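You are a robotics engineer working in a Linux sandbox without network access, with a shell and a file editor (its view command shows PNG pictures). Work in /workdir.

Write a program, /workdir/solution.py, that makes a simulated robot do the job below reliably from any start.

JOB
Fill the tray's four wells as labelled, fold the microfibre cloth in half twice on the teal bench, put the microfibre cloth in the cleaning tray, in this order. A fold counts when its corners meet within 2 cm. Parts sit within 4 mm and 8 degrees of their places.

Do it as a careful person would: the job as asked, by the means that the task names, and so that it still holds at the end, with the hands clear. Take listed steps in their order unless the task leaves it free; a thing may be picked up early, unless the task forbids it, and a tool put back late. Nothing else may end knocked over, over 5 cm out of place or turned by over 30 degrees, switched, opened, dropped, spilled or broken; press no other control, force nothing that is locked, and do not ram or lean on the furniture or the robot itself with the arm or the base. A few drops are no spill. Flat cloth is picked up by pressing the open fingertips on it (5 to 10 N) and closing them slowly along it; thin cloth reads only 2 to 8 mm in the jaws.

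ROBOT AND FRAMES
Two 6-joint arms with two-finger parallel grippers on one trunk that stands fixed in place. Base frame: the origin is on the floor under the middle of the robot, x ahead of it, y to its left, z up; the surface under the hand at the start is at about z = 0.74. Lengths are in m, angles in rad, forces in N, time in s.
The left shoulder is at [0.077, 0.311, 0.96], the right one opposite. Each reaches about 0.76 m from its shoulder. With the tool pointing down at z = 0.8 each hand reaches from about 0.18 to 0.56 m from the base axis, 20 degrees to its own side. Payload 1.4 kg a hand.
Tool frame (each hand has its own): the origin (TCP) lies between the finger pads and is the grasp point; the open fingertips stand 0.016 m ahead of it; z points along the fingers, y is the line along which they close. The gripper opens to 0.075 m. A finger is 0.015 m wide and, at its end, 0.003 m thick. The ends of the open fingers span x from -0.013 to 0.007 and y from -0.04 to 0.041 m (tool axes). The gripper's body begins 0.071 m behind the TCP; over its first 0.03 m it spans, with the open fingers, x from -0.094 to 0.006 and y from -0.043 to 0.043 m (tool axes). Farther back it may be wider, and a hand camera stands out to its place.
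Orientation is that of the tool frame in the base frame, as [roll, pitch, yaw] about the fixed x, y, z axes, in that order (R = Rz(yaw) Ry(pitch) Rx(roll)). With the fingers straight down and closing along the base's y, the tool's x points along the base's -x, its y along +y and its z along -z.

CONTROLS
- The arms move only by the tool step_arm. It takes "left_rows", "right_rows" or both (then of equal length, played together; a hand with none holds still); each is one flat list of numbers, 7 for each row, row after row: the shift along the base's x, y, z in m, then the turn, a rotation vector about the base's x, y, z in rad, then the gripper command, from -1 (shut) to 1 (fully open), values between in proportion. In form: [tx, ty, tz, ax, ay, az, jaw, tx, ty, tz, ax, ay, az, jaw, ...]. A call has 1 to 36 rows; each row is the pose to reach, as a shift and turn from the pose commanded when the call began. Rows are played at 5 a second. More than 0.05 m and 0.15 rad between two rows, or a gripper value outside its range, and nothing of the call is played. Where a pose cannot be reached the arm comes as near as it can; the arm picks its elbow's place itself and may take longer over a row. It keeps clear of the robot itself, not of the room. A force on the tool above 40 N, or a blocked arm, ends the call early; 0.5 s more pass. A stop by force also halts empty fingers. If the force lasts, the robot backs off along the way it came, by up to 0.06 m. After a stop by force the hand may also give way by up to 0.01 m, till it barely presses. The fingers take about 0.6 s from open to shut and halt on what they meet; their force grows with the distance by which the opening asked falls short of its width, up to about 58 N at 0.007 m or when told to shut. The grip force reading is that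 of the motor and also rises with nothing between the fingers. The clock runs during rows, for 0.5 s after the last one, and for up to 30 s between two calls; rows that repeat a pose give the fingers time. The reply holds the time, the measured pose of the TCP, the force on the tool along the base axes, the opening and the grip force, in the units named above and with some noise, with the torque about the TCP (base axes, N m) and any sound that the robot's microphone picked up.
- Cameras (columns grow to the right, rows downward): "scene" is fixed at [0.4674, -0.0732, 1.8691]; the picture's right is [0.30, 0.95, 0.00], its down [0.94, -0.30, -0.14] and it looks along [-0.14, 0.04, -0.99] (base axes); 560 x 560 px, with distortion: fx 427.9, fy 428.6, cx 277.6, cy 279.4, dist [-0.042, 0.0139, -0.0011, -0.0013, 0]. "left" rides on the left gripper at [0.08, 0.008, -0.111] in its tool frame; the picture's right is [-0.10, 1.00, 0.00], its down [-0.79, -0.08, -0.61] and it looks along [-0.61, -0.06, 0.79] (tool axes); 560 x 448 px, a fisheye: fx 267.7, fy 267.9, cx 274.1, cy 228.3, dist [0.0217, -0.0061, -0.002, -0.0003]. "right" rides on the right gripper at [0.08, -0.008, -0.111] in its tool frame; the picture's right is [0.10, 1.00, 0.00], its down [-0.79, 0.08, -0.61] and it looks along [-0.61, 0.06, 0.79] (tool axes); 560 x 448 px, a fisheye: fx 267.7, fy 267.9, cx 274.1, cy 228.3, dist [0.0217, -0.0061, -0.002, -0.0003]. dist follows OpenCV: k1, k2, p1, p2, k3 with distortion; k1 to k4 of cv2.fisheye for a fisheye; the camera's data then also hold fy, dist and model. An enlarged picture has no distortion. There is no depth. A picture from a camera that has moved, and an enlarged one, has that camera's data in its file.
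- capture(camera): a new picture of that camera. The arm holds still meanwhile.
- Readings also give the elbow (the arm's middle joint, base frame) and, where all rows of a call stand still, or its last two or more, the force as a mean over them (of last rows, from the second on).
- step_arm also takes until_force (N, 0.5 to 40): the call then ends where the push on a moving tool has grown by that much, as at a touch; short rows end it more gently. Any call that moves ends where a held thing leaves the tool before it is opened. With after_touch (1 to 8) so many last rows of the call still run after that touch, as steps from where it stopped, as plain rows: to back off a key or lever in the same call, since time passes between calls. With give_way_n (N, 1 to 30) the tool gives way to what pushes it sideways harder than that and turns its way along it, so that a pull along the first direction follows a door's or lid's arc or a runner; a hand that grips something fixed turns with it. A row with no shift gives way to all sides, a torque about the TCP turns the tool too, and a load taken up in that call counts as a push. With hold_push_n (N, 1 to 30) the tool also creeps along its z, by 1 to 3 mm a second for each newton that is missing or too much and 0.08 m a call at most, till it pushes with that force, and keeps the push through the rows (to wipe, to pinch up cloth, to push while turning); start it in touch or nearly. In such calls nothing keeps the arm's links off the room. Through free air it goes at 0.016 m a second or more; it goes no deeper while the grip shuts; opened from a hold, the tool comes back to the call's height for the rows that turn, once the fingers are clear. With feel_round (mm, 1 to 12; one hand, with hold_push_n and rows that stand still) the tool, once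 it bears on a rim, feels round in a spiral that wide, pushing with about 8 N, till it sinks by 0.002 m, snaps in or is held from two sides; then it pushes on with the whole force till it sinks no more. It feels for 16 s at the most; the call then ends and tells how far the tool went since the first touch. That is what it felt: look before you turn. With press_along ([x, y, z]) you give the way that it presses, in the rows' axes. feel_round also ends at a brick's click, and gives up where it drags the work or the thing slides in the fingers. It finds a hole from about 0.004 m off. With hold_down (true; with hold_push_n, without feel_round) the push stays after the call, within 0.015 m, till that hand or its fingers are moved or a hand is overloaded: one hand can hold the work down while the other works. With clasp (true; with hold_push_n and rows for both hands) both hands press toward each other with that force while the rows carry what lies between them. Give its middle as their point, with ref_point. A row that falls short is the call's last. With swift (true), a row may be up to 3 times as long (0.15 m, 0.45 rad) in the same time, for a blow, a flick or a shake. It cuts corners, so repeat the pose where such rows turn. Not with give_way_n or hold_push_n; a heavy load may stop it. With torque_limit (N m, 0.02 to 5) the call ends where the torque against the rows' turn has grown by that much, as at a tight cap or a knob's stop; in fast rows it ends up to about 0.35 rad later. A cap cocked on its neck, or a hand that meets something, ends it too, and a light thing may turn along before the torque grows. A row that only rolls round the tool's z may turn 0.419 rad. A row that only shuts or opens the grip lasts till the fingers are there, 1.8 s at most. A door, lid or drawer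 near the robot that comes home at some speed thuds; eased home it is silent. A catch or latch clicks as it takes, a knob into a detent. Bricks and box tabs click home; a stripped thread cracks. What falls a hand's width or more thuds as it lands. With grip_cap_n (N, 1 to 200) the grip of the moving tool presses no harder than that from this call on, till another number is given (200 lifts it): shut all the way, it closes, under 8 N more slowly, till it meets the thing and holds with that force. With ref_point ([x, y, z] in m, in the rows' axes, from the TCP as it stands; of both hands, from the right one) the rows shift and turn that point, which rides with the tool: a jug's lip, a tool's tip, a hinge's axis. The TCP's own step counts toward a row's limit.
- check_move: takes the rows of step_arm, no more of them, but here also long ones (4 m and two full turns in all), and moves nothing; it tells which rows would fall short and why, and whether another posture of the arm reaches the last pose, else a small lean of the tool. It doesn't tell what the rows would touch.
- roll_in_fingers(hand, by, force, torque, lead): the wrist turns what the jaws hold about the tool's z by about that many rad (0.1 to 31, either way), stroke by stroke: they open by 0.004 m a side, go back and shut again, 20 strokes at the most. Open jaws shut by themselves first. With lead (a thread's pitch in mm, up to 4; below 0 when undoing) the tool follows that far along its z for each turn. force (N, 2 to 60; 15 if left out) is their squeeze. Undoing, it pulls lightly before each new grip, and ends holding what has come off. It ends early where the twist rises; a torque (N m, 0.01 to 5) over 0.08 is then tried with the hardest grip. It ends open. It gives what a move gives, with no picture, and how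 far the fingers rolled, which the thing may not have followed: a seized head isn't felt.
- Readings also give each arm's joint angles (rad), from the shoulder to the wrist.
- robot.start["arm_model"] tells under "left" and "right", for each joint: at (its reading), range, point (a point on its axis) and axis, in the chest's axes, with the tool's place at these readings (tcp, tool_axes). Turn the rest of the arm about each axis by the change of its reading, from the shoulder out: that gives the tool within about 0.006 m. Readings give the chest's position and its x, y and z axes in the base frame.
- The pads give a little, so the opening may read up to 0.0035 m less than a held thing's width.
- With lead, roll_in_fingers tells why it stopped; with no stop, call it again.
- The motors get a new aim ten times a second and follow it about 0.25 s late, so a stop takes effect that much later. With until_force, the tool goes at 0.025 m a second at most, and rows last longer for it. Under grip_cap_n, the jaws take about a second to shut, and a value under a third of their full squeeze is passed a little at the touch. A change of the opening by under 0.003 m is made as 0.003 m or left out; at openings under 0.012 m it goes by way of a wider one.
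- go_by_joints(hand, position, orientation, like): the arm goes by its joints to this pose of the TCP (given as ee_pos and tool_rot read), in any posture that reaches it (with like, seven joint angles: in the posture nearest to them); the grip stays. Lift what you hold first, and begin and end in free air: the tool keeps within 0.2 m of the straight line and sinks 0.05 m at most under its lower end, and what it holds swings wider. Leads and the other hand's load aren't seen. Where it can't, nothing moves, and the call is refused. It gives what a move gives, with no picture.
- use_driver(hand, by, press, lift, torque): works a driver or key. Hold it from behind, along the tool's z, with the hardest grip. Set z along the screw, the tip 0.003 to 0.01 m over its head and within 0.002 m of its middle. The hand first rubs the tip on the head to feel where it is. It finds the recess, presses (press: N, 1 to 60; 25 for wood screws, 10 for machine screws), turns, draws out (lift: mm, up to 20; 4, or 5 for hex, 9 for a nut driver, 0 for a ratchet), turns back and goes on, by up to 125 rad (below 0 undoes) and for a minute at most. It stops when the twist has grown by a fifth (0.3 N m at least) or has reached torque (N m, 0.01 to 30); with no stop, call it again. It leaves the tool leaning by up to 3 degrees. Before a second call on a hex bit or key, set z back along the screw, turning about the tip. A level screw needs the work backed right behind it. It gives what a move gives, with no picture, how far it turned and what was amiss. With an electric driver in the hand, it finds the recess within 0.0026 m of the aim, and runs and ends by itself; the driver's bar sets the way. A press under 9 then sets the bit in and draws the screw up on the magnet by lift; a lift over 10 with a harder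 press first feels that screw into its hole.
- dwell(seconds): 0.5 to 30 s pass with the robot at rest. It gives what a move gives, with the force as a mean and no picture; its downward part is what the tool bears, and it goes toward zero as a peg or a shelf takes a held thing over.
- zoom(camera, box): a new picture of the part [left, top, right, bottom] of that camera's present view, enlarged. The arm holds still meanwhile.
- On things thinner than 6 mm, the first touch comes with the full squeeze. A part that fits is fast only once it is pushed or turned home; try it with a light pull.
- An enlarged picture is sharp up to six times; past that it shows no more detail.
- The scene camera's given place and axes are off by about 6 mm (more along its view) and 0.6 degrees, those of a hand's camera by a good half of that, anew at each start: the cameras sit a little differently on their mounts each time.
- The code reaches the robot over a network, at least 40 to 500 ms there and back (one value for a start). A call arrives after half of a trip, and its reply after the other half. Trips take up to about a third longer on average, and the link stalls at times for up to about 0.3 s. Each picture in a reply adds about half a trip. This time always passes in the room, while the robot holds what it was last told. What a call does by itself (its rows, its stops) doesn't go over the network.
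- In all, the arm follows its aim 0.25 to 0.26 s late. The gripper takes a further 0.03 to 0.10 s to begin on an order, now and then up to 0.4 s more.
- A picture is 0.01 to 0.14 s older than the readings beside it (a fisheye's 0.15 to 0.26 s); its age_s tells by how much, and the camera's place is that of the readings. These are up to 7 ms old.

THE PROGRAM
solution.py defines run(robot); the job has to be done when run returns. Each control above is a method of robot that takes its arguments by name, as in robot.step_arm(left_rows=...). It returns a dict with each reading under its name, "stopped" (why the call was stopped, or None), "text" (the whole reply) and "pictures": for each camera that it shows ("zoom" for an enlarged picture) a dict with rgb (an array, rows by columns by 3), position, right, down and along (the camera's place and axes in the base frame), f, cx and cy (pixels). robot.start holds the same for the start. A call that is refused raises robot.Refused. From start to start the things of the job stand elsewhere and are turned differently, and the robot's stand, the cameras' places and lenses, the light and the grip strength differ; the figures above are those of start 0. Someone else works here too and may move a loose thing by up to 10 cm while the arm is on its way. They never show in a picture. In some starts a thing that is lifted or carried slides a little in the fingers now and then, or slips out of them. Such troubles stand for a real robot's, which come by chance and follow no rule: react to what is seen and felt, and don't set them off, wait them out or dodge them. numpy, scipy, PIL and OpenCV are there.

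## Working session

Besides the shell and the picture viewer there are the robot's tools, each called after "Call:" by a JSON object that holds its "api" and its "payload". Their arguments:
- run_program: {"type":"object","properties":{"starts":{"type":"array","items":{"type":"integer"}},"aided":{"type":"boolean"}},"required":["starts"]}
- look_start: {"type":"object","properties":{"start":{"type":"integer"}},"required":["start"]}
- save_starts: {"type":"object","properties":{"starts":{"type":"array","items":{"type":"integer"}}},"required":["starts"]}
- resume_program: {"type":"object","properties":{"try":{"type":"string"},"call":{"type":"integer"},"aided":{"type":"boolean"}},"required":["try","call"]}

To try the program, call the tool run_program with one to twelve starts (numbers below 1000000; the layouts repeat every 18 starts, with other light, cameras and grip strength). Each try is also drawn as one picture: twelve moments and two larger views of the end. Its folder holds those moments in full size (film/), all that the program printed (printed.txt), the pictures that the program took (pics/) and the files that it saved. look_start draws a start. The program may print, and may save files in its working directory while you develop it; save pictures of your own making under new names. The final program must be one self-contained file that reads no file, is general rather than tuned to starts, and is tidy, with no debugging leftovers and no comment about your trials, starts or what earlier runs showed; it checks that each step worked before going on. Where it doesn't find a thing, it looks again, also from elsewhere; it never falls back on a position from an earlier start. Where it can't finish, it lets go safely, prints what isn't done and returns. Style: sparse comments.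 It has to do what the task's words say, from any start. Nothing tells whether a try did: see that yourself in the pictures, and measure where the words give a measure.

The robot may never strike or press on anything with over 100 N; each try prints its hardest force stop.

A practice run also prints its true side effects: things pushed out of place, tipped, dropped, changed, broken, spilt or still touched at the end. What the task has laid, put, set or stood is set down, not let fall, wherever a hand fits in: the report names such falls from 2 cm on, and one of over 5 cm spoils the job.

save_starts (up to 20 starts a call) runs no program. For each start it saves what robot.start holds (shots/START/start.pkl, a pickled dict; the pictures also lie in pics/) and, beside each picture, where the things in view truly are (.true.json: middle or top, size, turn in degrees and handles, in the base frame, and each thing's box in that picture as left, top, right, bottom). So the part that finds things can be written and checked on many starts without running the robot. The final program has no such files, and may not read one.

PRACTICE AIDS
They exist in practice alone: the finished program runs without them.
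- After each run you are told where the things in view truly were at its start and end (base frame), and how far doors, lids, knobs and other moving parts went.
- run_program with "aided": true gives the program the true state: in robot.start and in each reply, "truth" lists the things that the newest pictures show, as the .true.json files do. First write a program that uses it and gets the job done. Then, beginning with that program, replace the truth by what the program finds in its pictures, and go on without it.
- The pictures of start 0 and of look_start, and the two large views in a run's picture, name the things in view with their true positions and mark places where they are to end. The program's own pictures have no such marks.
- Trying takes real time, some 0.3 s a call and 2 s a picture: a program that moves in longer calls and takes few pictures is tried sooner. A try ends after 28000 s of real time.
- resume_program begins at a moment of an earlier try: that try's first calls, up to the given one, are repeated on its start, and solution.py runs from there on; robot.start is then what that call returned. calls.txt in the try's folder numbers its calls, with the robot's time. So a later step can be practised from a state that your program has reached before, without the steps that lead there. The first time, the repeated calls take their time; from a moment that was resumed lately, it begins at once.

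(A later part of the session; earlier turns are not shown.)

View /workdir/tmp/m.png

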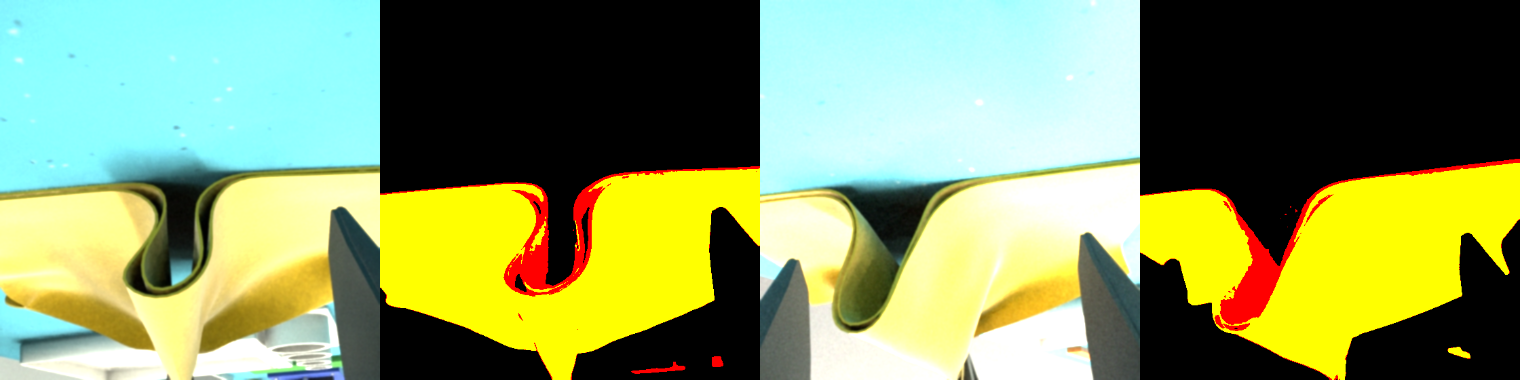

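```bash
cd /workdir; wc -l src/*.py dev.py harness.py; cat src/70_fold.py
```

```text
   143 src/10_base.py
   192 src/20_cam.py
   452 src/30_arm.py
   155 src/40_fit.py
   141 src/45_things.py
   110 src/50_room.py
   402 src/55_wells.py
    91 src/60_sheet.py
   305 src/70_fold.py
    28 dev.py
    57 harness.py
  2076 total
# ---------------------------------------------------------------- handling the cloth

LAYER = 0.0013
WIDE = 0.074


def left_of(ahead):
    return heading(ahead + np.pi / 2)


def toe(R):
    """From the TCP to the fingertips' lowest point."""
    return R @ [np.clip(0.0015 - 0.08 * R[2, 0], -0.004, 0.007), 0.0, 0.0155]


def fingertips(arm):
    p, R = arm.pose()
    return p + toe(R)


def land(rig, spots, jaw, force, sheet):
    """Press the fingertips on spots of a sheet, given with the hands' rotations; returns the aims that do so."""
    poses = {arm: (spot - toe(R), R) for arm, (spot, R) in spots.items()}
    rig.swing({arm: (at(p, 0.85), R, jaw) for arm, (p, R) in poses.items()})
    for arm in poses:
        rig.look(arm)
    rig.play({arm: line(arm.state(), (p + 0.03 * UP, R, jaw)) + line((p + 0.03 * UP, R, jaw), (p + 0.007 * UP, R, jaw), 0.008)
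              for arm, (p, R) in poses.items()})
    rig.settle({arm: (p + 0.005 * UP, R) for arm, (p, R) in poses.items()}, 0.001, 4)
    sheet.check_unmoved()
    aims = {}
    for arm, (p, R) in poses.items():
        steps = arm.aims(line(arm.state(), (p, R, jaw), 0.006))
        push = arm.strain(-force * UP)
        aims[arm] = steps + [(steps[-1][0] + push * min(1, k / 3), jaw) for k in range(1, 6)]
    rig.send(aims, free=False, grip_cap_n=200)
    say('landed',*[np.round((fingertips(a)-spots[a][0])*1e3,1) for a in spots])
    return {arm: steps[-1][0] for arm, steps in aims.items()}


def gather(rig, aims, pace, wait=None):
    """Close the fingers slowly while they push; a stop drops the push, so it is put back."""
    for _ in range(5):
        starts = {arm: arm.opening + 3 * pace * (arm is wait) for arm in aims}
        count = int(max(starts.values()) / pace) + 5
        if not rig.send({arm: [(aim, float(np.clip(starts[arm] - k * pace, 0, arm.opening))) for k in range(count)]
                         for arm, aim in aims.items()}, free=False):
            return
        wait = None


def holding(arm, layers=1):
    return 0.0008 * layers < arm.opening < 0.016


class Grip:
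    """Hands on one edge of the cloth, moved as one through stations.

    A station is the fingertips' middle, the cloth's heading and the fingers' lean along it.
    """

    def __init__(self, rig, arms, ahead):
        self.rig, self.arms = rig, arms
        middle, back = np.mean([fingertips(arm) for arm in arms], axis=0), rot(-ahead * UP)
        self.seats = {arm: (back @ (arm.pose()[0] - middle), back @ arm.pose()[1]) for arm in arms}
        self.station = np.r_[middle, ahead, 0.0]

    def poses(self, station):
        turn = rot(station[3] * UP) @ rot([0, -station[4], 0])
        return {arm: (station[:3] + turn @ p, turn @ R, 0.0) for arm, (p, R) in self.seats.items()}

    def reaches(self, station):
        return all(reaches(arm, [pose], 0.006) for arm, pose in self.poses(station).items())

    def carry(self, stations, step=0.02):
        """Go through stations, leaning more where the reach needs it."""
        rows = [self.station]
        for goal in stations:
            change = goal - rows[-1]
            count = int(max(norm(change[:3]) / step, np.abs(change[3:5]).max() / 0.07)) + 1
            rows += list(rows[-1] + change * np.arange(1, count + 1)[:, None] / count)
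        rows = np.array(rows[1:])
        for row in rows:
            while not self.reaches(row) and row[4] < 1.1:
                row[4] += 0.05
        apart = np.abs(np.arange(len(rows))[:, None] - np.arange(len(rows)))
        rows[:, 4] = (rows[:, 4] - 0.07 * apart).max(1)
        stop = self.rig.play({arm: [self.poses(row)[arm] for row in rows] for arm in self.arms})
        self.station = rows[-1]
        self.check(stop)

    def swerve(self, middle, ahead):
        """Draw the edge round to a new middle and heading while the hands keep their own."""
        paths = {arm: [] for arm in self.arms}
        for arm, (p, R, _) in self.poses(self.station).items():
            tips = p + toe(R) - self.station[:3]
            for s in np.arange(1, 21) / 20:
                turned = rot(s * (ahead - self.station[3]) * UP) @ tips
                paths[arm].append((p + s * (middle - self.station[:3]) + turned - tips, R, 0.0))
        self.check(self.rig.play(paths))

    def check(self, stop):
        if stop or not all(holding(arm) for arm in self.arms):
            raise Trouble(f'the cloth is not in the hand ({stop})')

    def let_go(self, jaw):
        opened = {arm: (p + jaw / 2 * abs(R[2, 1]) * UP, R, jaw) for arm in self.arms for p, R in [arm.pose()]}
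        self.rig.play({arm: line(arm.state(), pose, rows=4) for arm, pose in opened.items()}, rest=2)
        back = -heading(self.station[3])
        self.rig.play({arm: route([arm.state(), (p - 0.03 * R[:, 2] + 0.02 * back, R, jaw),
                                   (p - 0.03 * R[:, 2] + 0.03 * back + 0.08 * UP, R, jaw)], step=0.012)
                       for arm, (p, R, _) in opened.items()})


def draw_near(room, sheet, goal):
    """Slide the open cloth to a place with two fingertips."""
    rig, shift = room.rig, at(goal - sheet.centre, 0)
    spots = {}
    for arm, corner in zip(rig.arms, sheet.corners):
        spot = at(corner + 0.03 * (sheet.along - arm.side * sheet.across), BENCH + LAYER)
        while room.margin(spot + shift) < 0.02 or (spot + shift)[0] < 0.29:
            spot += 0.005 * sheet.along
        leans = [tool(bearing(spot - arm.shoulder), lean) for lean in (0.12, 0.3, 0.5, 0.7)]
        spots[arm] = spot, next((R for R in leans if reaches(arm, [(spot + h * UP, R, 0) for h in (0.015, 0.11)], 0.015)), leans[-1])
    land(rig, spots, 0.0, 5, sheet)
    aims = {}
    for arm in rig.arms:
        p, R = arm.pose()
        path = arm.aims(line((p, R, 0.0), (p + shift + 0.007 * unit(shift), R, 0.0), 0.008))
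        push = arm.strain(-5 * UP)
        aims[arm] = [(aim + push, 0.0) for aim, _ in path + path[-1:] * 2]
    rig.send(aims, free=False)
    rig.rise(*rig.arms)


def first_pinches(rig, sheet):
    ahead = bearing(sheet.along)
    return {arm: (at(ends.mean(0) - arm.side * 0.022 * sheet.across, BENCH + LAYER), tool(ahead - arm.side * np.pi / 2, 0.14))
            for arm, ends in zip(rig.arms, (sheet.corners[[0, 3]], sheet.corners[[1, 2]]))}


def within_reach(room, sheet):
    return all(reaches(arm, [(spot + h * UP, R, 0) for h in (0.016, 0.12)], 0.012)
               and room.hand_clearance([(spot - toe(R) + 0.002 * UP, R, WIDE)]) > 0.005
               for arm, (spot, R) in first_pinches(room.rig, sheet).items())


def first_fold(room, sheet):
    """Pinch the middle line at both ends, lift it and lay the two halves down together."""
    rig = room.rig
    gather(rig, land(rig, first_pinches(rig, sheet), WIDE, 8, sheet), 0.005, wait=rig.right)
    say('pinched',*[round(a.opening*1e3,1) for a in rig.arms])
    if not all(holding(arm) for arm in rig.arms):
        raise Trouble('the fingers missed the cloth')
    grip = Grip(rig, rig.arms, bearing(sheet.along))
    grip.carry([grip.station + [0, 0, 0.15, 0, 0]], 0.015)
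    checkpoint((room,grip),rig,'h1')
    lay_first(room, grip)


def lay_first(room, grip):
    end = np.array([0.405, max(0.04, room.tray.p[1] + 0.295), BENCH])
    end[0] -= 0.5 * (end[1] - 0.04)
    lay = [np.r_[end + run * heading(0.8) + height * UP, 0.8, 0.65]
           for run, height in ((0.2, 0.155), (0.195, 0.128), (0.12, 0.103), (0, 0.014))]
    grip.carry(lay[:1])
    grip.carry(lay[1:], 0.012)
    say('laid1',cloth_truth(room.rig,0.8,True))
    grip.swerve(np.array([end[0] + 0.035, end[1] - 0.04, BENCH + 0.012]), 1.22)
    grip.let_go(0.03)


def flat(ahead):
    """The left hand on its side, to close on an edge that runs along the heading ahead."""
    return rot(ahead * UP) @ rot([-1.05, 0, 0]) @ DOWN


def blade(p, R, jaw):
    """The pose that has the lower finger's leading corner at a point."""
    return p - R @ [0.008, jaw / 2, 0.017], R, jaw


def open_edge(rig, strip):
    """The strip's open edge as the scene camera shows it, from its left corner to its right."""
    view = rig.overhead(strip.frame); save(view,'edge%d'%rig.robot.n)
    points = outline(view, BENCH + 0.002)
    if points is None:
        raise Trouble('the cloth is not to be seen')
    ends = [sharp_corner(points, strip.along + 0.7 * side * strip.across) for side in (1, -1)]
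    first, last = (norm(points - end).argmin() for end in ends)
    return np.vstack([ends[0], np.roll(points, -last, 0)[:(first - last) % len(points)][::-1], ends[1]])


def edge_heights(rig, edge, tag=None):
    """The open edge in space: where the left camera sees the cloth begin, along the scene camera's lines of sight."""
    middle = edge[len(edge) // 2]
    view = rig.look(rig.left, edge[norm(edge - middle) < 0.075] + 0.012 * UP)
    if tag: save(view,tag)
    grey, mask = view.rgb.astype(np.float32).mean(2), cloth_mask(view)
    mask &= grey > 0.35 * np.median(grey[mask])
    heights = np.arange(-0.006, 0.06, 0.0005)
    sight = rig.scene.p - edge
    lines = edge[:, None] + (sight / sight[:, 2:])[:, None] * heights[:, None]
    seen = sample(mask.astype(np.float32), view.project(lines)) > 0.5
    first = np.where(view.inside(view.project(edge), 3) & seen.any(1), seen.argmax(1), 12)
    return lines[np.arange(len(edge)), ndimage.median_filter(first, 7)]


class SecondGrip(Grip):
    """The right hand's pinch on the folded edge and the left hand's clamp on the open one.

    The pinch has drawn a loop into the jaws, so the clamp leads it by that much, at the station's last angle from above.
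    """

    LOOP = 0.033

    def __init__(self, rig, ahead, span):
        self.rig, self.arms, self.span = rig, rig.arms, span
        self.turns = [rot(-ahead * UP) @ arm.pose()[1] for arm in rig.arms]
        self.station = np.r_[fingertips(rig.right) + (span / 2 - 0.012) * left_of(ahead), ahead, 0.0, 0.0]

    def poses(self, station):
        middle, (ahead, lean, swing) = station[:3], station[3:]
        left, right = (rot(ahead * UP) @ rot([0, -share * lean, 0]) @ R for share, R in zip((0.3, 1), self.turns))
        half = self.span / 2 * left_of(ahead)
        lead = self.LOOP * (np.cos(swing) * UP - np.sin(swing) * heading(ahead))
        tips = rot(ahead * UP) @ rot([0, -lean, 0]) @ toe(self.turns[1])
        return {self.rig.left: blade(middle + half + lead, left, 0.0), self.rig.right: (middle - half - tips, right, 0.0)}

    def let_go(self, jaw):
        left, right = self.arms
        (p, R), (q, Q) = left.pose(), right.pose()
        tip, out, back = p + R @ [0.008, 0, 0.017], unit(at(-R[:, 2], 0)), -heading(self.station[3])
        q = q + jaw / 2 * abs(Q[2, 1]) * UP
        self.rig.play({left: line(left.state(), blade(tip, R, 0.016), rows=4), right: line(right.state(), (q, Q, jaw), rows=4)}, rest=2)
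        q = q - 0.03 * Q[:, 2] + 0.02 * back
        self.rig.play({left: route([left.state(), blade(tip + 0.035 * out, R, 0.016), blade(tip + 0.05 * out + 0.08 * UP, R, 0.016)], step=0.012),
                       right: route([right.state(), (q, Q, jaw), (q + 0.01 * back + 0.08 * UP, Q, jaw)], step=0.012)})


def lift_fold(room, strip, up=0.06, back=0.03):
    """Pinch the middle of the folded edge and lift it, which raises an arch in the open edge."""
    rig, arm = room.rig, room.rig.right
    spot = at(strip.centre - (strip.depth / 2 - 0.02) * strip.along, BENCH + 2 * LAYER)
    gather(rig, land(rig, {arm: (spot, tool(bearing(strip.along), 0.6))}, WIDE, 9, strip), 0.012)
    say('pinched',round(arm.opening*1e3,1),cloth_truth(rig,bearing(strip.along),True))
    checkpoint((room,strip),rig,'o')
    stop = rig.move(arm, arm.pose()[0] + up * UP - back * strip.along, jaw=0.0, step=0.01)
    if stop or not holding(arm):
        raise Trouble('the fingers missed the cloth')


def clamp_edge(room, strip, side=0.002):
    rig, arm = room.rig, room.rig.left
    edge = open_edge(rig, strip)
    ahead = bearing(edge[-1] - edge[0])
    say('lifted',cloth_truth(rig,ahead),'K seen',np.round((edge[[0,-1]]-corners(rig)[[3,2]])[:,:2]*1e3).tolist())
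    middle = edge[np.abs(norm(edge - edge[0]) - norm(edge - edge[-1])).argmin()]
    rig.swing({arm: (at(middle, 0.82) + 0.1 * left_of(ahead), tool(ahead - np.pi / 2, 0.7), OPEN)})
    rig.look(arm)
    spatial = edge_heights(rig, edge, 'arch')
    dump('edge',edge,spatial,middle,ahead,fingertips(rig.right))
    checkpoint((room,strip),rig,'a')
    near = spatial[norm((spatial - middle)[:, :2]) < 0.004]
    spot = at(near.mean(0) + side * heading(ahead), BENCH + 0.0055)
    turn = ahead
    while not reaches(arm, [blade(spot + z * UP + out * left_of(turn), flat(turn), 0.05) for z in (0, 0.08) for out in (0.04, -0.02)], 0):
        turn += 0.03
        if turn > ahead + 0.9:
            raise OutOfReach('the left hand cannot reach the open edge')
    R, into = flat(turn), -left_of(turn)
    say('ahead %.0f turn %.0f'%(np.degrees(ahead),np.degrees(turn)),'height',np.round((near[:,2].mean()-BENCH)*1e3))
    Z=lambda t: save(rig.look(arm,spot+0.012*UP+np.array([0.04*heading(ahead),-0.04*heading(ahead),0.03*UP])),'z'+t)
    rig.swing({arm: blade(spot - 0.035 * into + 0.07 * UP, R, 0.05)})
    rig.move(arm, *blade(spot - 0.025 * into + 0.004 * UP, R, 0.05), step=0.015)
    rig.settle({arm: blade(spot - 0.015 * into, R, 0.05)}, 0.001, 3); Z('1')
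    rig.move(arm, *blade(spot + 0.016 * into, R, 0.05), step=0.006)
    say('in',np.round((arm.pose()[0]-blade(spot + 0.016 * into, R, 0.05)[0])@rot(ahead*UP)*1e3,1)); Z('2')
    for _ in range(3):
        jaw = arm.opening
        if not rig.play({arm: [blade(spot + 0.016 * into + 0.003 * min(4, k) * UP, R, jaw * max(0, 1 - k / 7))
                               for k in range(1, 10)]}, free=False):
            break
    say('open',*[np.round(a.opening*1e3,1) for a in rig.arms]); Z('3')
    grip = SecondGrip(rig, ahead, strip.depth - 0.039)
    rig.play({a: line(a.state(), pose, 0.01, rows=10) for a, pose in grip.poses(grip.station).items()})
    edge = open_edge(rig, strip); C=corners(rig)
    tip = arm.pose()[0] + arm.pose()[1] @ [0.008, 0, 0.001]
    say('level',cloth_truth(rig,ahead),'lengths true',np.round(norm((C[[3,2]]-tip)[:,:2])*1e3),'seen',np.round(norm((edge[[0,-1]]-tip)[:,:2])*1e3))
    checkpoint((room,strip,grip),rig,'g2')
    return grip


def lay_second(room, grip):
    end = np.array([0.35, 0.06, BENCH])
    grip.carry([np.r_[at(grip.station, BENCH + 0.15), grip.station[3:]]], 0.015)
    lay = [np.r_[end + run * X + height * UP, 0, lean, swing] for run, height, lean, swing in
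           ((0.22, 0.155, 0.1, 0), (0.22, 0.115, 0.1, 0), (0.18, 0.09, 0.28, 0.35), (0.09, 0.045, 0.5, 0.9), (0, 0.012, 0.8, 1.45))]
    grip.carry(lay[:1])
    grip.carry(lay[1:], 0.012)
    say('laid2',cloth_truth(room.rig,0,True,'l'))
    checkpoint((room,grip),room.rig,'l2')
    grip.let_go(0.036)
```

```bash
cd /workdir; cat src/10_base.py src/30_arm.py
```

```text
"""Fill the tray's wells, fold the cloth twice and lay it in the tray.

The scene camera maps the specks in the bench top. The hand cameras find themselves
on that map, which gives each arm's joint errors; all moves are planned in true poses.
"""
import copy
import re

import cv2
import numpy as np
from scipy import ndimage
from scipy.optimize import least_squares
from scipy.spatial import ConvexHull, cKDTree
from scipy.spatial.transform import Rotation

BENCH = 0.74
UP = np.array([0.0, 0.0, 1.0])
DOWN = np.diag([-1.0, 1.0, -1.0])
OPEN = 0.075
TIP = 0.016
JOINTS = [0, 1, 3, 4, 5, 6]


class Trouble(Exception):
    """A step that did not work."""


class OutOfReach(Trouble):
    """A move that the arm cannot make."""


# ---------------------------------------------------------------- geometry

def rot(v):
    return cv2.Rodrigues(np.asarray(v, float))[0]


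def rotvec(R):
    return Rotation.from_matrix(R).as_rotvec()


def nearest_rotation(M):
    u, _, v = np.linalg.svd(np.asarray(M, float))
    return u @ v


def norm(v):
    return np.linalg.norm(v, axis=-1)


def unit(v):
    v = np.asarray(v, float)
    return v / (norm(v)[..., None] + 1e-12)


def wrap(a):
    return (a + np.pi) % (2 * np.pi) - np.pi


def heading(a):
    return np.array([np.cos(a), np.sin(a), 0.0])


def bearing(v):
    return np.arctan2(v[1], v[0])


def at(p, z):
    return np.array([p[0], p[1], z])


def tool(yaw, tilt=0.0):
    """Fingers down, leaning by tilt toward the heading yaw, closing across it."""
    return rot([0, 0, yaw]) @ rot([0, -tilt, 0]) @ DOWN


def yaw_tilt(R):
    yaw = bearing(np.cross(R[:, 1], UP))
    return yaw, np.arctan2(R[:, 2] @ heading(yaw), -R[2, 2])


def skew(v):
    return np.cross(np.eye(3), np.asarray(v)[..., None, :])


def line(a, b, step=0.025, turn=0.1, rows=1):
    """Poses (position, rotation, opening) from after a up to b."""
    w = rotvec(b[1] @ a[1].T)
    n = int(max(rows, np.ceil(norm(b[0] - a[0]) / step), np.ceil(norm(w) / turn)))
    return [(a[0] + (b[0] - a[0]) * s, rot(w * s) @ a[1], a[2] + (b[2] - a[2]) * s)
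            for s in np.arange(1, n + 1) / n]


def route(poses, **pace):
    return [p for a, b in zip(poses, poses[1:]) for p in line(a, b, **pace)]


class Chain:
    """Kinematics of one arm."""

    def __init__(self, model, chest):
        self.q0 = np.array(model['at'])[JOINTS]
        self.limits = np.array(model['range'])[JOINTS]
        self.points = np.array(model['point'])[JOINTS] + chest
        self.axes = unit(np.array(model['axis'])[JOINTS])
        self.p0 = np.array(model['tcp']) + chest
        self.R0 = nearest_rotation(np.array(model['tool_axes']).T)

    def frames(self, q):
        R, t, points, axes = np.eye(3), np.zeros(3), [], []
        for point, axis, angle in zip(self.points, self.axes, q - self.q0):
            points.append(R @ point + t)
            axes.append(R @ axis)
            R = R @ rot(axis * angle)
            t = points[-1] - R @ point
        return R @ self.p0 + t, R @ self.R0, np.array(points), np.array(axes)

    def pose(self, q):
        return self.frames(q)[:2]

    def solve(self, p, R, q):
        """Joint angles for a pose, and how far they miss it."""
        for _ in range(30):
            now, turned, points, axes = self.frames(q)
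            miss = np.r_[p - now, 0.2 * rotvec(R @ turned.T)]
            if np.abs(miss).max() < 3e-5:
                break
            J = np.vstack([np.cross(axes, now - points).T, 0.2 * axes.T])
            step = np.linalg.solve(J.T @ J + 1e-5 * np.eye(6), J.T @ miss)
            q = q + step * min(1.0, 0.4 / np.abs(step).max())
            q[2] = max(q[2], 0.3)
        return q, norm(miss)

    def load(self, q):
        """Rough gravity torque on each joint."""
        p, _, points, axes = self.frames(q)
        centres = [points[0], (points[1] + points[2]) / 2, (points[2] + points[3]) / 2,
                   points[4], points[5], 0.7 * points[5] + 0.3 * p]
        masses = np.array([0.0, 1.2, 0.9, 0.4, 0.35, 0.7])
        levers = np.triu(np.ones((6, 6)))[..., None] * (np.array(centres) - points[:, None])
        return (axes * np.cross(masses @ levers, -9.8 * UP)).sum(1)


# ---------------------------------------------------------------- arms

# An arm's errors: joint offsets, sag under load and backlash, the camera's seat, and the
# tool's shift in the middle of its work space, where the readings are nearly right.
ERROR_MEAN = np.r_[0, -0.005, 0, 0, 0, 0, 0, 0.0007, 0, 0.0073, 0.007, 0,
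                   -0.003, -0.0017, -0.0004, -0.0008, -0.003, -0.0018, np.zeros(9)]
ERROR_SPREAD = np.r_[0.008, 0.01, 0.01, 0.065, 0.05, 0.06, 1e-5, 0.0005, 0.0007, 0.003, 0.005, 0.003,
                     np.full(6, 0.001), np.full(3, 0.0006), np.full(3, 0.005), np.full(3, 0.0012)]
SCENE_SPREAD = np.array([0.006, 0.006, 0.012, 0.01, 0.01, 0.01])
WOBBLE = np.diag(np.repeat([0.0006, 0.0025], 3) ** 2)
FRICTION = np.array([0.008, 0.024, 0.021, 0.021, 0.019, 0.015])
JERK = np.array([0.001, 0.0015, 0.004, 0.001, 0.001, 0.001])
STIFFNESS = np.array([80.0, 80.0, 80.0, 10.0, 10.0, 10.0])
FINGER_APEX = np.array([0.0058, 0.0395, 0.0160])


class Arm:
    def __init__(self, name, start):
        self.name, self.side = name, 1 if name == 'left' else -1
        self.chain = Chain(start['arm_model'][name], np.array(start['chest position']))
        self.shoulder = self.chain.points[0]
        self.read(start)
        middle = self.chain.solve(np.array([0.4, 0.3 * self.side, 0.85]), DOWN, self.q)[0]
        self.middle = middle, np.array([np.ones(6), self.chain.load(middle), np.zeros(6)])
        self.fixes = []
        self.adopt(ERROR_MEAN)
        self.aim, self.jaw = self.q.copy(), self.opening
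        self.friction, self.droop = FRICTION, np.zeros(6)
        self.plain = View(start['pictures'][name])
        p, R = self.chain.pose(self.q)
        self.mount = R.T @ (self.plain.p - p), R.T @ self.plain.R

    def read(self, reply):
        p = np.array(reply[self.name + '_ee_pos'])
        R = Rotation.from_euler('xyz', reply[self.name + '_tool_rot']).as_matrix()
        q = np.array(reply[self.name + '_joint angles'])[JOINTS]
        exact, miss = self.chain.solve(p, R, q)
        self.q = exact if miss < 1e-3 and np.abs(exact - q).max() < 0.01 else q
        self.opening = reply[self.name + '_opening']
        self.grip = reply[self.name + '_grasp_force']
        self.force = np.array(reply[self.name + '_ft_force'])

    def adopt(self, errors):
        self.errors, self.shift = errors, np.zeros(3)
        p, _, self.middle_gradient = self.model(*self.middle)
        self.shift = self.chain.pose(self.middle[0])[0] - p + errors[24:]

    def edge(self):
        """Where each joint stands in its friction's dead band, from -1 to 1."""
        return np.clip((self.aim - self.q - self.droop) / self.friction, -1, 1)

    def lag(self):
        """How far the tool trails its aim, beyond what friction and droop explain."""
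        return norm(self.chain.pose(self.aim - self.droop - self.edge() * self.friction)[0] - self.chain.pose(self.q)[0])

    def terms(self):
        return np.array([np.ones(6), self.chain.load(self.q), self.edge()])

    def model(self, q, terms):
        """The tool's true pose at these readings, and its gradient by the joints' errors."""
        p, R, points, axes = self.chain.frames(q + (terms * self.errors[:18].reshape(3, 6)).sum(0))
        J = np.vstack([np.cross(axes, p - points).T, axes.T])
        return p + self.shift, R, np.hstack([J * term for term in terms])

    def pose(self):
        return self.model(self.q, self.terms())[:2]

    def state(self):
        return (*self.pose(), self.jaw)

    def camera(self, p, R):
        return p + R @ (self.mount[0] + self.errors[18:21]), R @ rot(self.errors[21:24]) @ self.mount[1]

    def view_from(self, p, R):
        self.plain.p, self.plain.R = self.camera(p, R)
        return self.plain

    def joints(self, p, R, near=None):
        """Readings at which the tool truly has this pose, or None."""
        if near is None:
            swing = self.side * -bearing(p - self.shoulder)
            roll = wrap(yaw_tilt(R)[0] - bearing(p - self.shoulder))
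            near = np.array([swing, 0.8, 1.2, 1.0, 1.57, self.side * roll])
        q, miss = self.chain.solve(p - self.shift, R, near + self.errors[:6])
        q = q - self.errors[:6] - self.errors[6:12] * self.chain.load(q)
        room = np.minimum(q - self.chain.limits[:, 0], self.chain.limits[:, 1] - q)
        return q if miss < 5e-4 and room.min() > 0.02 and q[2] > 0.38 else None

    def misfit(self, fix):
        """How far a camera fix lies from the error model, and the model's gradient."""
        p, R, J = self.model(fix['q'], fix['terms'])
        J[:3] -= self.middle_gradient[:3]
        cp, cR = self.camera(p, R)
        turn = fix['pose'][1] @ cR.T
        miss = np.r_[fix['pose'][0] + turn @ (p - cp) - p, rotvec(turn)]
        seat = np.block([[R, skew(cp - p) @ R], [np.zeros((3, 3)), R]])
        return miss, np.hstack([J, seat, np.eye(6)[:, :3]])

    def strain(self, force, spot=np.zeros(3)):
        """The lead of the joints that makes a spot of the tool push with this force."""
        p, R, points, axes = self.chain.frames(self.q)
        return np.cross(axes, p + R @ spot - points) @ force / STIFFNESS

    def aims(self, path):
        """Joint aims for a path: each joint is led by its friction."""
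        q, led, way, out = self.q, self.q, self.edge(), []
        for p, R, jaw in path:
            target = self.joints(p, R, q)
            if target is None:
                raise OutOfReach(f'the {self.name} hand cannot reach {np.round(p, 2)}')
            moves = np.abs(target - led) > 0.0015
            way, led = np.where(moves, np.sign(target - led), way), np.where(moves, target, led)
            aim = target + self.droop + way * (self.friction - self.errors[12:18])
            out.append((np.clip(aim, self.chain.limits[:, 0] + 0.002, self.chain.limits[:, 1] - 0.002), jaw))
            q = target
        return out

    def nudge(self, p, R):
        """The aim for a small correction, by the joints that make it most surely."""
        now, turned, J = self.model(self.q, self.terms())
        weights = np.array([1.0, 1.0, 0.5, 0.05, 0.05, 0.05])
        miss, J = np.r_[p - now, rotvec(R @ turned.T)] * weights, J[:, :6] * weights[:, None]
        edge, options = self.edge(), []
        for chosen in np.ndindex(2, 2, 2, 2, 2, 2):
            moving, step = np.array(chosen, bool), np.zeros(6)
            A = J[:, moving]
            step[moving] = np.linalg.solve(A.T @ A + 1e-4 * np.eye(A.shape[1]), A.T @ miss)
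            doubt = moving * norm(J.T) * (JERK + 0.03 * self.friction * (1 - edge * np.sign(step)))
            options.append((norm(np.r_[miss - J @ step, doubt]), step))
        step = min(options, key=lambda option: option[0])[1]
        slack = np.sign(step) - edge * (step != 0)
        return self.aim + step + slack * (0.95 * self.friction - self.errors[12:18])


def finger_shift(view, mount):
    """Shift and roll of the camera's seat that put the open fingertips where they are seen."""
    p, R = mount
    centre = FINGER_APEX * [1, 0, 1]
    across = np.array([0.0, 1.0, 0.0])
    sight = unit((centre - p) * [1, 0, 1])
    back = np.cross(across, sight)
    back *= -np.sign(back[2])
    view.p, view.R = p, R
    span, found = np.arange(-0.012, 0.012, 0.0001), []
    grey = cv2.GaussianBlur(view.rgb.astype(np.float32).mean(2), (0, 0), 0.6)
    for side in (-1, 1):
        grid = centre + (side * FINGER_APEX[1] + span)[None, :, None] * across + span[:, None, None] * back
        patch = sample(grey, view.project(grid))
        dark, light = np.percentile(patch[-30:], 10), np.median(patch[:120])
        labels = ndimage.label(patch < (dark + light) / 2)[0]
        finger = labels == np.bincount(labels[-1], minlength=2)[1:].argmax() + 1
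        rows = np.nonzero(finger.sum(1) >= 10)[0]
        if light < 1.5 * dark + 8 or len(rows) < 50 or rows[0] < 30:
            return None
        y, x = np.nonzero(finger[rows[0]:rows[0] + 30])
        if not 700 < len(x) < 1500:
            return None
        found.append([side * FINGER_APEX[1] + span[0] + 0.0001 * x.mean(), span[0] + 0.0001 * (rows[0] + y.mean())])
    (y0, h0), (y1, h1) = found
    scale = 2 * FINGER_APEX[1] / (y1 - y0)
    seen = centre + (y0 + y1) / 2 * across + ((h0 + h1) / 2 - 0.0017) * back
    roll = rot(np.cross(unit((y1 - y0) * across + (h1 - h0) * back), across))
    return np.r_[centre - scale * roll @ (seen - p) - p, rotvec(roll)]


class Rig:
    """The robot, moved and read in true poses."""

    def __init__(self, robot):
        self.robot = robot
        self.left, self.right = self.arms = [Arm(name, robot.start) for name in ('left', 'right')]
        self.scene = View(robot.start['pictures']['scene'])
        self.map = SpeckMap(self.scene)
        self.calibrated = False

    @staticmethod
    def _steps(aims):
        """Rows of joint aims, split until each is short enough for the robot."""
        def split(a, b):
            for arm in aims:
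                (p0, R0), (p1, R1) = arm.chain.pose(a[arm][0]), arm.chain.pose(b[arm][0])
                if norm(p1 - p0) > 0.047 or norm(rotvec(R1 @ R0.T)) > 0.143:
                    middle = {arm: ((a[arm][0] + b[arm][0]) / 2, b[arm][1]) for arm in aims}
                    return split(a, middle) + split(middle, b)
            return [b]

        steps = [{arm: (arm.aim, arm.jaw) for arm in aims}]
        for i in range(max(len(a) for a in aims.values())):
            steps += split(steps[-1], {arm: a[min(i, len(a) - 1)] for arm, a in aims.items()})
        return steps[1:]

    @staticmethod
    def _rows(steps):
        rows = {}
        for arm in steps[0]:
            p0, R0 = arm.chain.pose(arm.aim)
            poses = [(*arm.chain.pose(step[arm][0]), step[arm][1]) for step in steps]
            rows[arm.name + '_rows'] = [float(v) for p, R, jaw in poses for v in
                                        (*(p - p0), *rotvec(R @ R0.T), np.clip(2 * jaw / OPEN - 1, -1, 1))]
        return rows

    def send(self, aims, free=True, **options):
        """Play joint aims; returns why the robot stopped, if it did."""
        steps = self._steps(aims)
        for chunk in np.array_split(np.array(steps), -(-len(steps) // 36)):
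            reply = self.robot.step_arm(**self._rows(chunk), **options)
            stop = reply['stopped']
            short = dict(re.findall(r'(left|right) hand out of reach[^:]*: rows? (\d+)', reply['text']))
            for arm in self.arms:
                before = arm.q
                arm.read(reply)
                if arm in aims and short and not stop:
                    arm.aim, arm.jaw = chunk[min(map(int, short.values())) - 1][arm]
                    if arm.name in short:
                        arm.aim = arm.q + arm.droop + np.clip(arm.aim - arm.q - arm.droop, -arm.friction, arm.friction)
                elif arm in aims:
                    self._track(arm, before, [step[arm] for step in chunk], stop, free and not options)
                elif stop and 'measured one' in stop and f'{arm.name} hand' in stop:
                    arm.aim = arm.q.copy()
            if stop or short:
                return stop or 'out of reach'
        held_back = [arm for arm in aims if free and arm.lag() > 0.035]
        if held_back:
            self.relax(*held_back)
            return 'it met something'
        return None

    @staticmethod
    def _track(arm, before, steps, stop, free):
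        """Keep account of the commanded joints and of how far the arm droops below them."""
        start, (arm.aim, arm.jaw) = arm.aim, steps[-1]
        if stop and "row's line" in stop:
            here = arm.chain.pose(arm.q)[0]
            ends = [start] + [step[0] for step in steps]
            dense = [a + (b - a) * s for a, b in zip(ends, ends[1:]) for s in np.linspace(0, 1, 10)]
            arm.aim = min(dense, key=lambda q: norm(arm.chain.pose(q)[0] - here))
        elif stop:
            arm.aim = arm.q.copy()
        elif free and arm.lag() < 0.035:
            lag = arm.aim - arm.q - arm.droop
            last_step = steps[-1][0] - ([start] + [s[0] for s in steps if np.any(s[0] != steps[-1][0])])[-1]
            led = (np.abs(arm.q - before) > 0.003) & (lag * last_step > 0) & (np.abs(lag) > 0.4 * arm.friction)
            change = np.where(led | (np.abs(lag) > arm.friction), 0.7 * (lag - np.sign(lag) * arm.friction), 0)
            arm.droop = np.clip(arm.droop + np.clip(change, -0.015, 0.015), -0.05, 0.05)
        if stop:
            arm.jaw = arm.opening if steps[-1][1] > arm.opening else max(steps[-1][1], 0.0)

    def allows(self, arm, path):
        """Whether the robot finds a swing to a path's start, and the path, within reach and clear of its body."""
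        q, steps = None, []
        for p, R, jaw in path:
            q = arm.joints(p, R, q)
            if q is None:
                return False
            steps += [{arm: (aim, jaw)} for aim in ([q] if steps else np.linspace(arm.aim, q, 8)[1:])]
        try:
            return 'fall short' not in self.robot.check_move(**self._rows(steps))['text']
        except self.robot.Refused:
            return True

    def play(self, paths, rest=1, **options):
        aims = {}
        for arm, path in paths.items():
            before = path[-2] if len(path) > 1 else arm.state()
            ease = [line(before, path[-1], 1, 1, 10)[i] for i in (5, 8, 9)]
            far = norm(path[-1][0] - before[0]) > 0.008 or norm(rotvec(path[-1][1] @ before[1].T)) > 0.03
            aims[arm] = arm.aims(path[:-1] + ease if far else path)
        count = max(len(a) for a in aims.values()) + rest
        return self.send({arm: a + a[-1:] * (count - len(a)) for arm, a in aims.items()}, **options)

    def move(self, arm, p=None, R=None, jaw=None, step=0.025, **options):
        now = arm.state()
        goal = [a if b is None else b for a, b in zip(now, (p, R, jaw))]
        return self.play({arm: line(now, goal, step)}, **options)

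    def settle(self, goals, within=0.0007, tries=5):
        """Nudge hands onto their poses."""
        for _ in range(tries):
            off = {arm: goal for arm, goal in goals.items() if norm((arm.pose()[0] - goal[0]) * [1, 1, 0.4]) > within
                   or norm(rotvec(goal[1] @ arm.pose()[1].T)) > 0.02 + 5 * within}
            if not off or self.send({arm: [(arm.nudge(*goal[:2]), arm.jaw)] * 2 for arm, goal in off.items()}):
                return

    def relax(self, *arms):
        """Stop pushing."""
        self.send({arm: [(arm.aim + (arm.q + arm.droop - arm.aim) * s, arm.jaw) for s in (0.5, 1, 1)] for arm in arms},
                  free=False)

    def feel_friction(self):
        """Rock all joints to find how far each lags its aim."""
        lags = []
        for way in (1, -1):
            self.send({arm: [(arm.aim + way * (2 * arm.friction + 0.04 * s), arm.jaw) for s in (0, 0.5, 0.8, 0.95, 1, 1)]
                       for arm in self.arms}, free=False)
            lags.append([arm.aim - arm.q for arm in self.arms])
        for arm, ahead, back in zip(self.arms, *lags):
            arm.friction, arm.droop = np.clip((ahead - back) / 2, 0.5 * FRICTION, 2 * FRICTION), (ahead + back) / 2

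    def swing(self, goals):
        """Go by the joints through free air."""
        aims = {}
        for arm, (p, R, jaw) in goals.items():
            q = arm.joints(p, R)
            if q is None:
                raise OutOfReach(f'the {arm.name} hand cannot reach {np.round(p, 2)}')
            q = q + arm.droop + np.sign(q - arm.q) * arm.friction
            n = max(2, int(np.abs(q - arm.aim).max() / 0.085) + 2)
            shares = np.sin(np.linspace(0, np.pi / 2, n + 1)[1:]) * 0.5 + np.arange(1, n + 1) / n * 0.5
            aims[arm] = [(arm.aim + (q - arm.aim) * s, jaw) for s in (*shares, 1, 1)]
        return self.send(aims)

    def grip(self, jaws, rows=3, rest=2, **options):
        return self.send({arm: [(arm.aim, arm.jaw + (jaw - arm.jaw) * min(1, k / rows)) for k in range(1, rows + rest + 1)]
                          for arm, jaw in jaws.items()}, **options)

    def overhead(self, points=None):
        """The scene camera's picture, or the part of it round some points."""
        if points is None:
            view = View(self.robot.capture(camera='scene')['pictures']['scene'])
        else:
            view = View(self.robot.zoom(camera='scene', box=self.scene.box(points))['pictures']['zoom'])
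        view.p, view.R = self.map.p, self.map.R
        return view

    def look(self, arm, points=None, learn=True):
        """A hand camera's picture, whole (which can also refine the arm's model) or round some points."""
        if points is None:
            view = View(self.robot.capture(camera=arm.name)['pictures'][arm.name])
        else:
            box = arm.view_from(*arm.pose()).box(points)
            view = View(self.robot.zoom(camera=arm.name, box=box)['pictures']['zoom'])
        view.p, view.R = arm.camera(*arm.pose())
        if points is None and learn:
            spread = (0.004, 0.015) if len(arm.fixes) > 2 else (0.006, 0.06)
            found = self.map.locate(view, arm.pose()[0], *spread)
            if found:
                arm.fixes.append(dict(q=arm.q, terms=arm.terms(), pose=found[0], C=found[1], follows=found[2],
                                      pivot=arm.pose()[0]))
                del arm.fixes[14:-30]
                self.fit([arm])
                view.p, view.R = arm.camera(*arm.pose())
        view.hand = (*arm.pose(), arm.opening)
        return view

    def fit(self, arms):
        """Fit the arms' errors to their fixes; until calibrated, the scene camera's pose too."""
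        size = len(ERROR_MEAN)
        spread = np.r_[np.tile(ERROR_SPREAD, len(arms)), SCENE_SPREAD * (1e-4 if self.calibrated else 1)]
        scene = np.zeros(6)
        for _ in range(2 if self.calibrated else 4):
            H = np.diag(spread ** -2.0)
            g = -H @ np.concatenate([arm.errors - ERROR_MEAN for arm in arms] + [scene])
            for i, arm in enumerate(arms):
                for fix in arm.fixes:
                    miss, J = arm.misfit(fix)
                    miss = miss + fix['follows'] @ scene
                    A = np.zeros((6, len(spread)))
                    A[:, i * size:(i + 1) * size], A[:, -6:] = J, -fix['follows']
                    W = np.linalg.inv(fix['C'] + WOBBLE)
                    if self.calibrated:
                        W /= max(1.0, miss @ W @ miss / 15)
                    H, g = H + A.T @ W @ A, g + A.T @ W @ miss
            step = np.linalg.solve(H, g)
            for i, arm in enumerate(arms):
                arm.adopt(arm.errors + step[i * size:(i + 1) * size])
            scene = scene + step[-6:]
        return scene

    def park(self, *arms):
        goals = {arm: (np.array([0.13, 0.57 * arm.side, 1.0]), tool(1.2 * arm.side, 0.3), arm.jaw) for arm in arms}
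        goals = {arm: goal for arm, goal in goals.items() if norm(arm.pose()[0] - goal[0]) > 0.06}
        if goals:
            self.rise(*goals)
            if self.swing(goals) == 'it met something':
                for arm in goals:
                    arm.aim, arm.droop = arm.q.copy(), np.zeros(6)
                self.swing(goals)

    def rise(self, *arms, height=0.93):
        """Lift hands straight up, drawing in and leaning out as far as the reach needs."""
        paths = {}
        for arm in arms:
            path = [arm.state()]
            while path[-1][0][2] < height - 0.005:
                p, R, jaw = path[-1]
                out = unit(at(p - arm.shoulder, 0))
                ways = [(p + 0.02 * UP - pull * out, rot(lean * np.cross(out, UP)) @ R, jaw)
                        for pull, lean in ((0, 0), (0, 0.04), (0.01, 0.06), (0.025, 0.08), (-0.01, -0.06))]
                way = next((w for w in ways if arm.joints(w[0], w[1]) is not None), None)
                if way is None:
                    break
                path.append(way)
            if len(path) > 1:
                paths[arm] = path[1:]
        if paths:
            self.play(paths, rest=0)

    def survey(self):
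        """Add the bench's specks within reach to the map."""
        self.scene = whole = self.overhead()
        bench = teal(whole.rgb)
        half = 0.21 * whole.f[0] / (whole.p[2] - BENCH)
        pixels = np.argwhere(bench)[::37, ::-1]
        places = whole.ground(pixels)
        pixels = pixels[(places[:, 0] < 0.9) & (np.abs(places[:, 1]) < 0.58)]
        total = len(pixels)
        while len(pixels) > 0.04 * total:
            centres = np.clip(pixels[::7], half, np.array(bench.shape[::-1]) - 1 - half)
            covered = np.abs(pixels[None] - centres[:, None]).max(2) < half - 2
            best = covered.sum(1).argmax()
            if not covered[best].any():
                break
            box = [int(v) for v in np.r_[centres[best] - half, centres[best] + half]]
            self.map.add(View(self.robot.zoom(camera='scene', box=box)['pictures']['zoom']))
            pixels = pixels[~covered[best]]

    def calibrate(self):
        """Find the arms' joint errors, the cameras' seats and the scene camera's true pose."""
        self.park(*self.arms)
        self.survey()
        seats = {arm: [] for arm in self.arms}
        stations = [(0.40, 0.33, 0.93, -0.5, 0.25), (0.55, 0.27, 0.92, 0.1, 0.55), (0.47, 0.15, 0.91, 0.5, 0.35),
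                    (0.44, 0.17, 0.90, -0.9, 0.15), (0.34, 0.19, 0.91, 0.0, 0.05), (0.50, 0.20, 0.90, -0.2, 0.35),
                    (0.48, 0.28, 0.91, -0.7, 0.35), (0.38, 0.22, 0.92, 0.3, 0.2)]
        for n, (x, y, z, yaw, tilt) in enumerate(stations):
            if n >= 5 and all(len(arm.fixes) >= 4 and len(seats[arm]) >= 2 for arm in self.arms):
                break
            self.swing({arm: (np.array([x, y * arm.side, z]), tool(yaw * arm.side, tilt), OPEN) for arm in self.arms})
            if n == 0:
                self.feel_friction()
            for arm in self.arms:
                self.look(arm)
                if len(seats[arm]) < 3:
                    p, R = arm.pose()
                    seat = finger_shift(self.look(arm, p + np.array([[0, 0.052, TIP], [0, -0.052, TIP]]) @ R.T), arm.mount)
                    if seat is not None:
                        seats[arm].append(seat)
        for arm in self.arms:
            if len(arm.fixes) < 3:
                raise Trouble(f'the {arm.name} camera does not find the bench')
            if seats[arm]:
                seat = np.median(seats[arm], axis=0)
                arm.mount = arm.mount[0] + seat[:3], rot(seat[3:]) @ arm.mount[1]
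        scene = self.fit(self.arms)
        self.map.place(*moved(self.map.p, self.map.R, scene, self.map.p))
        self.scene.p, self.scene.R = self.map.p, self.map.R
        for arm in self.arms:
            for fix in arm.fixes:
                fix['pose'] = moved(*fix['pose'], fix['follows'] @ scene, fix['pivot'])
        self.calibrated = True
```

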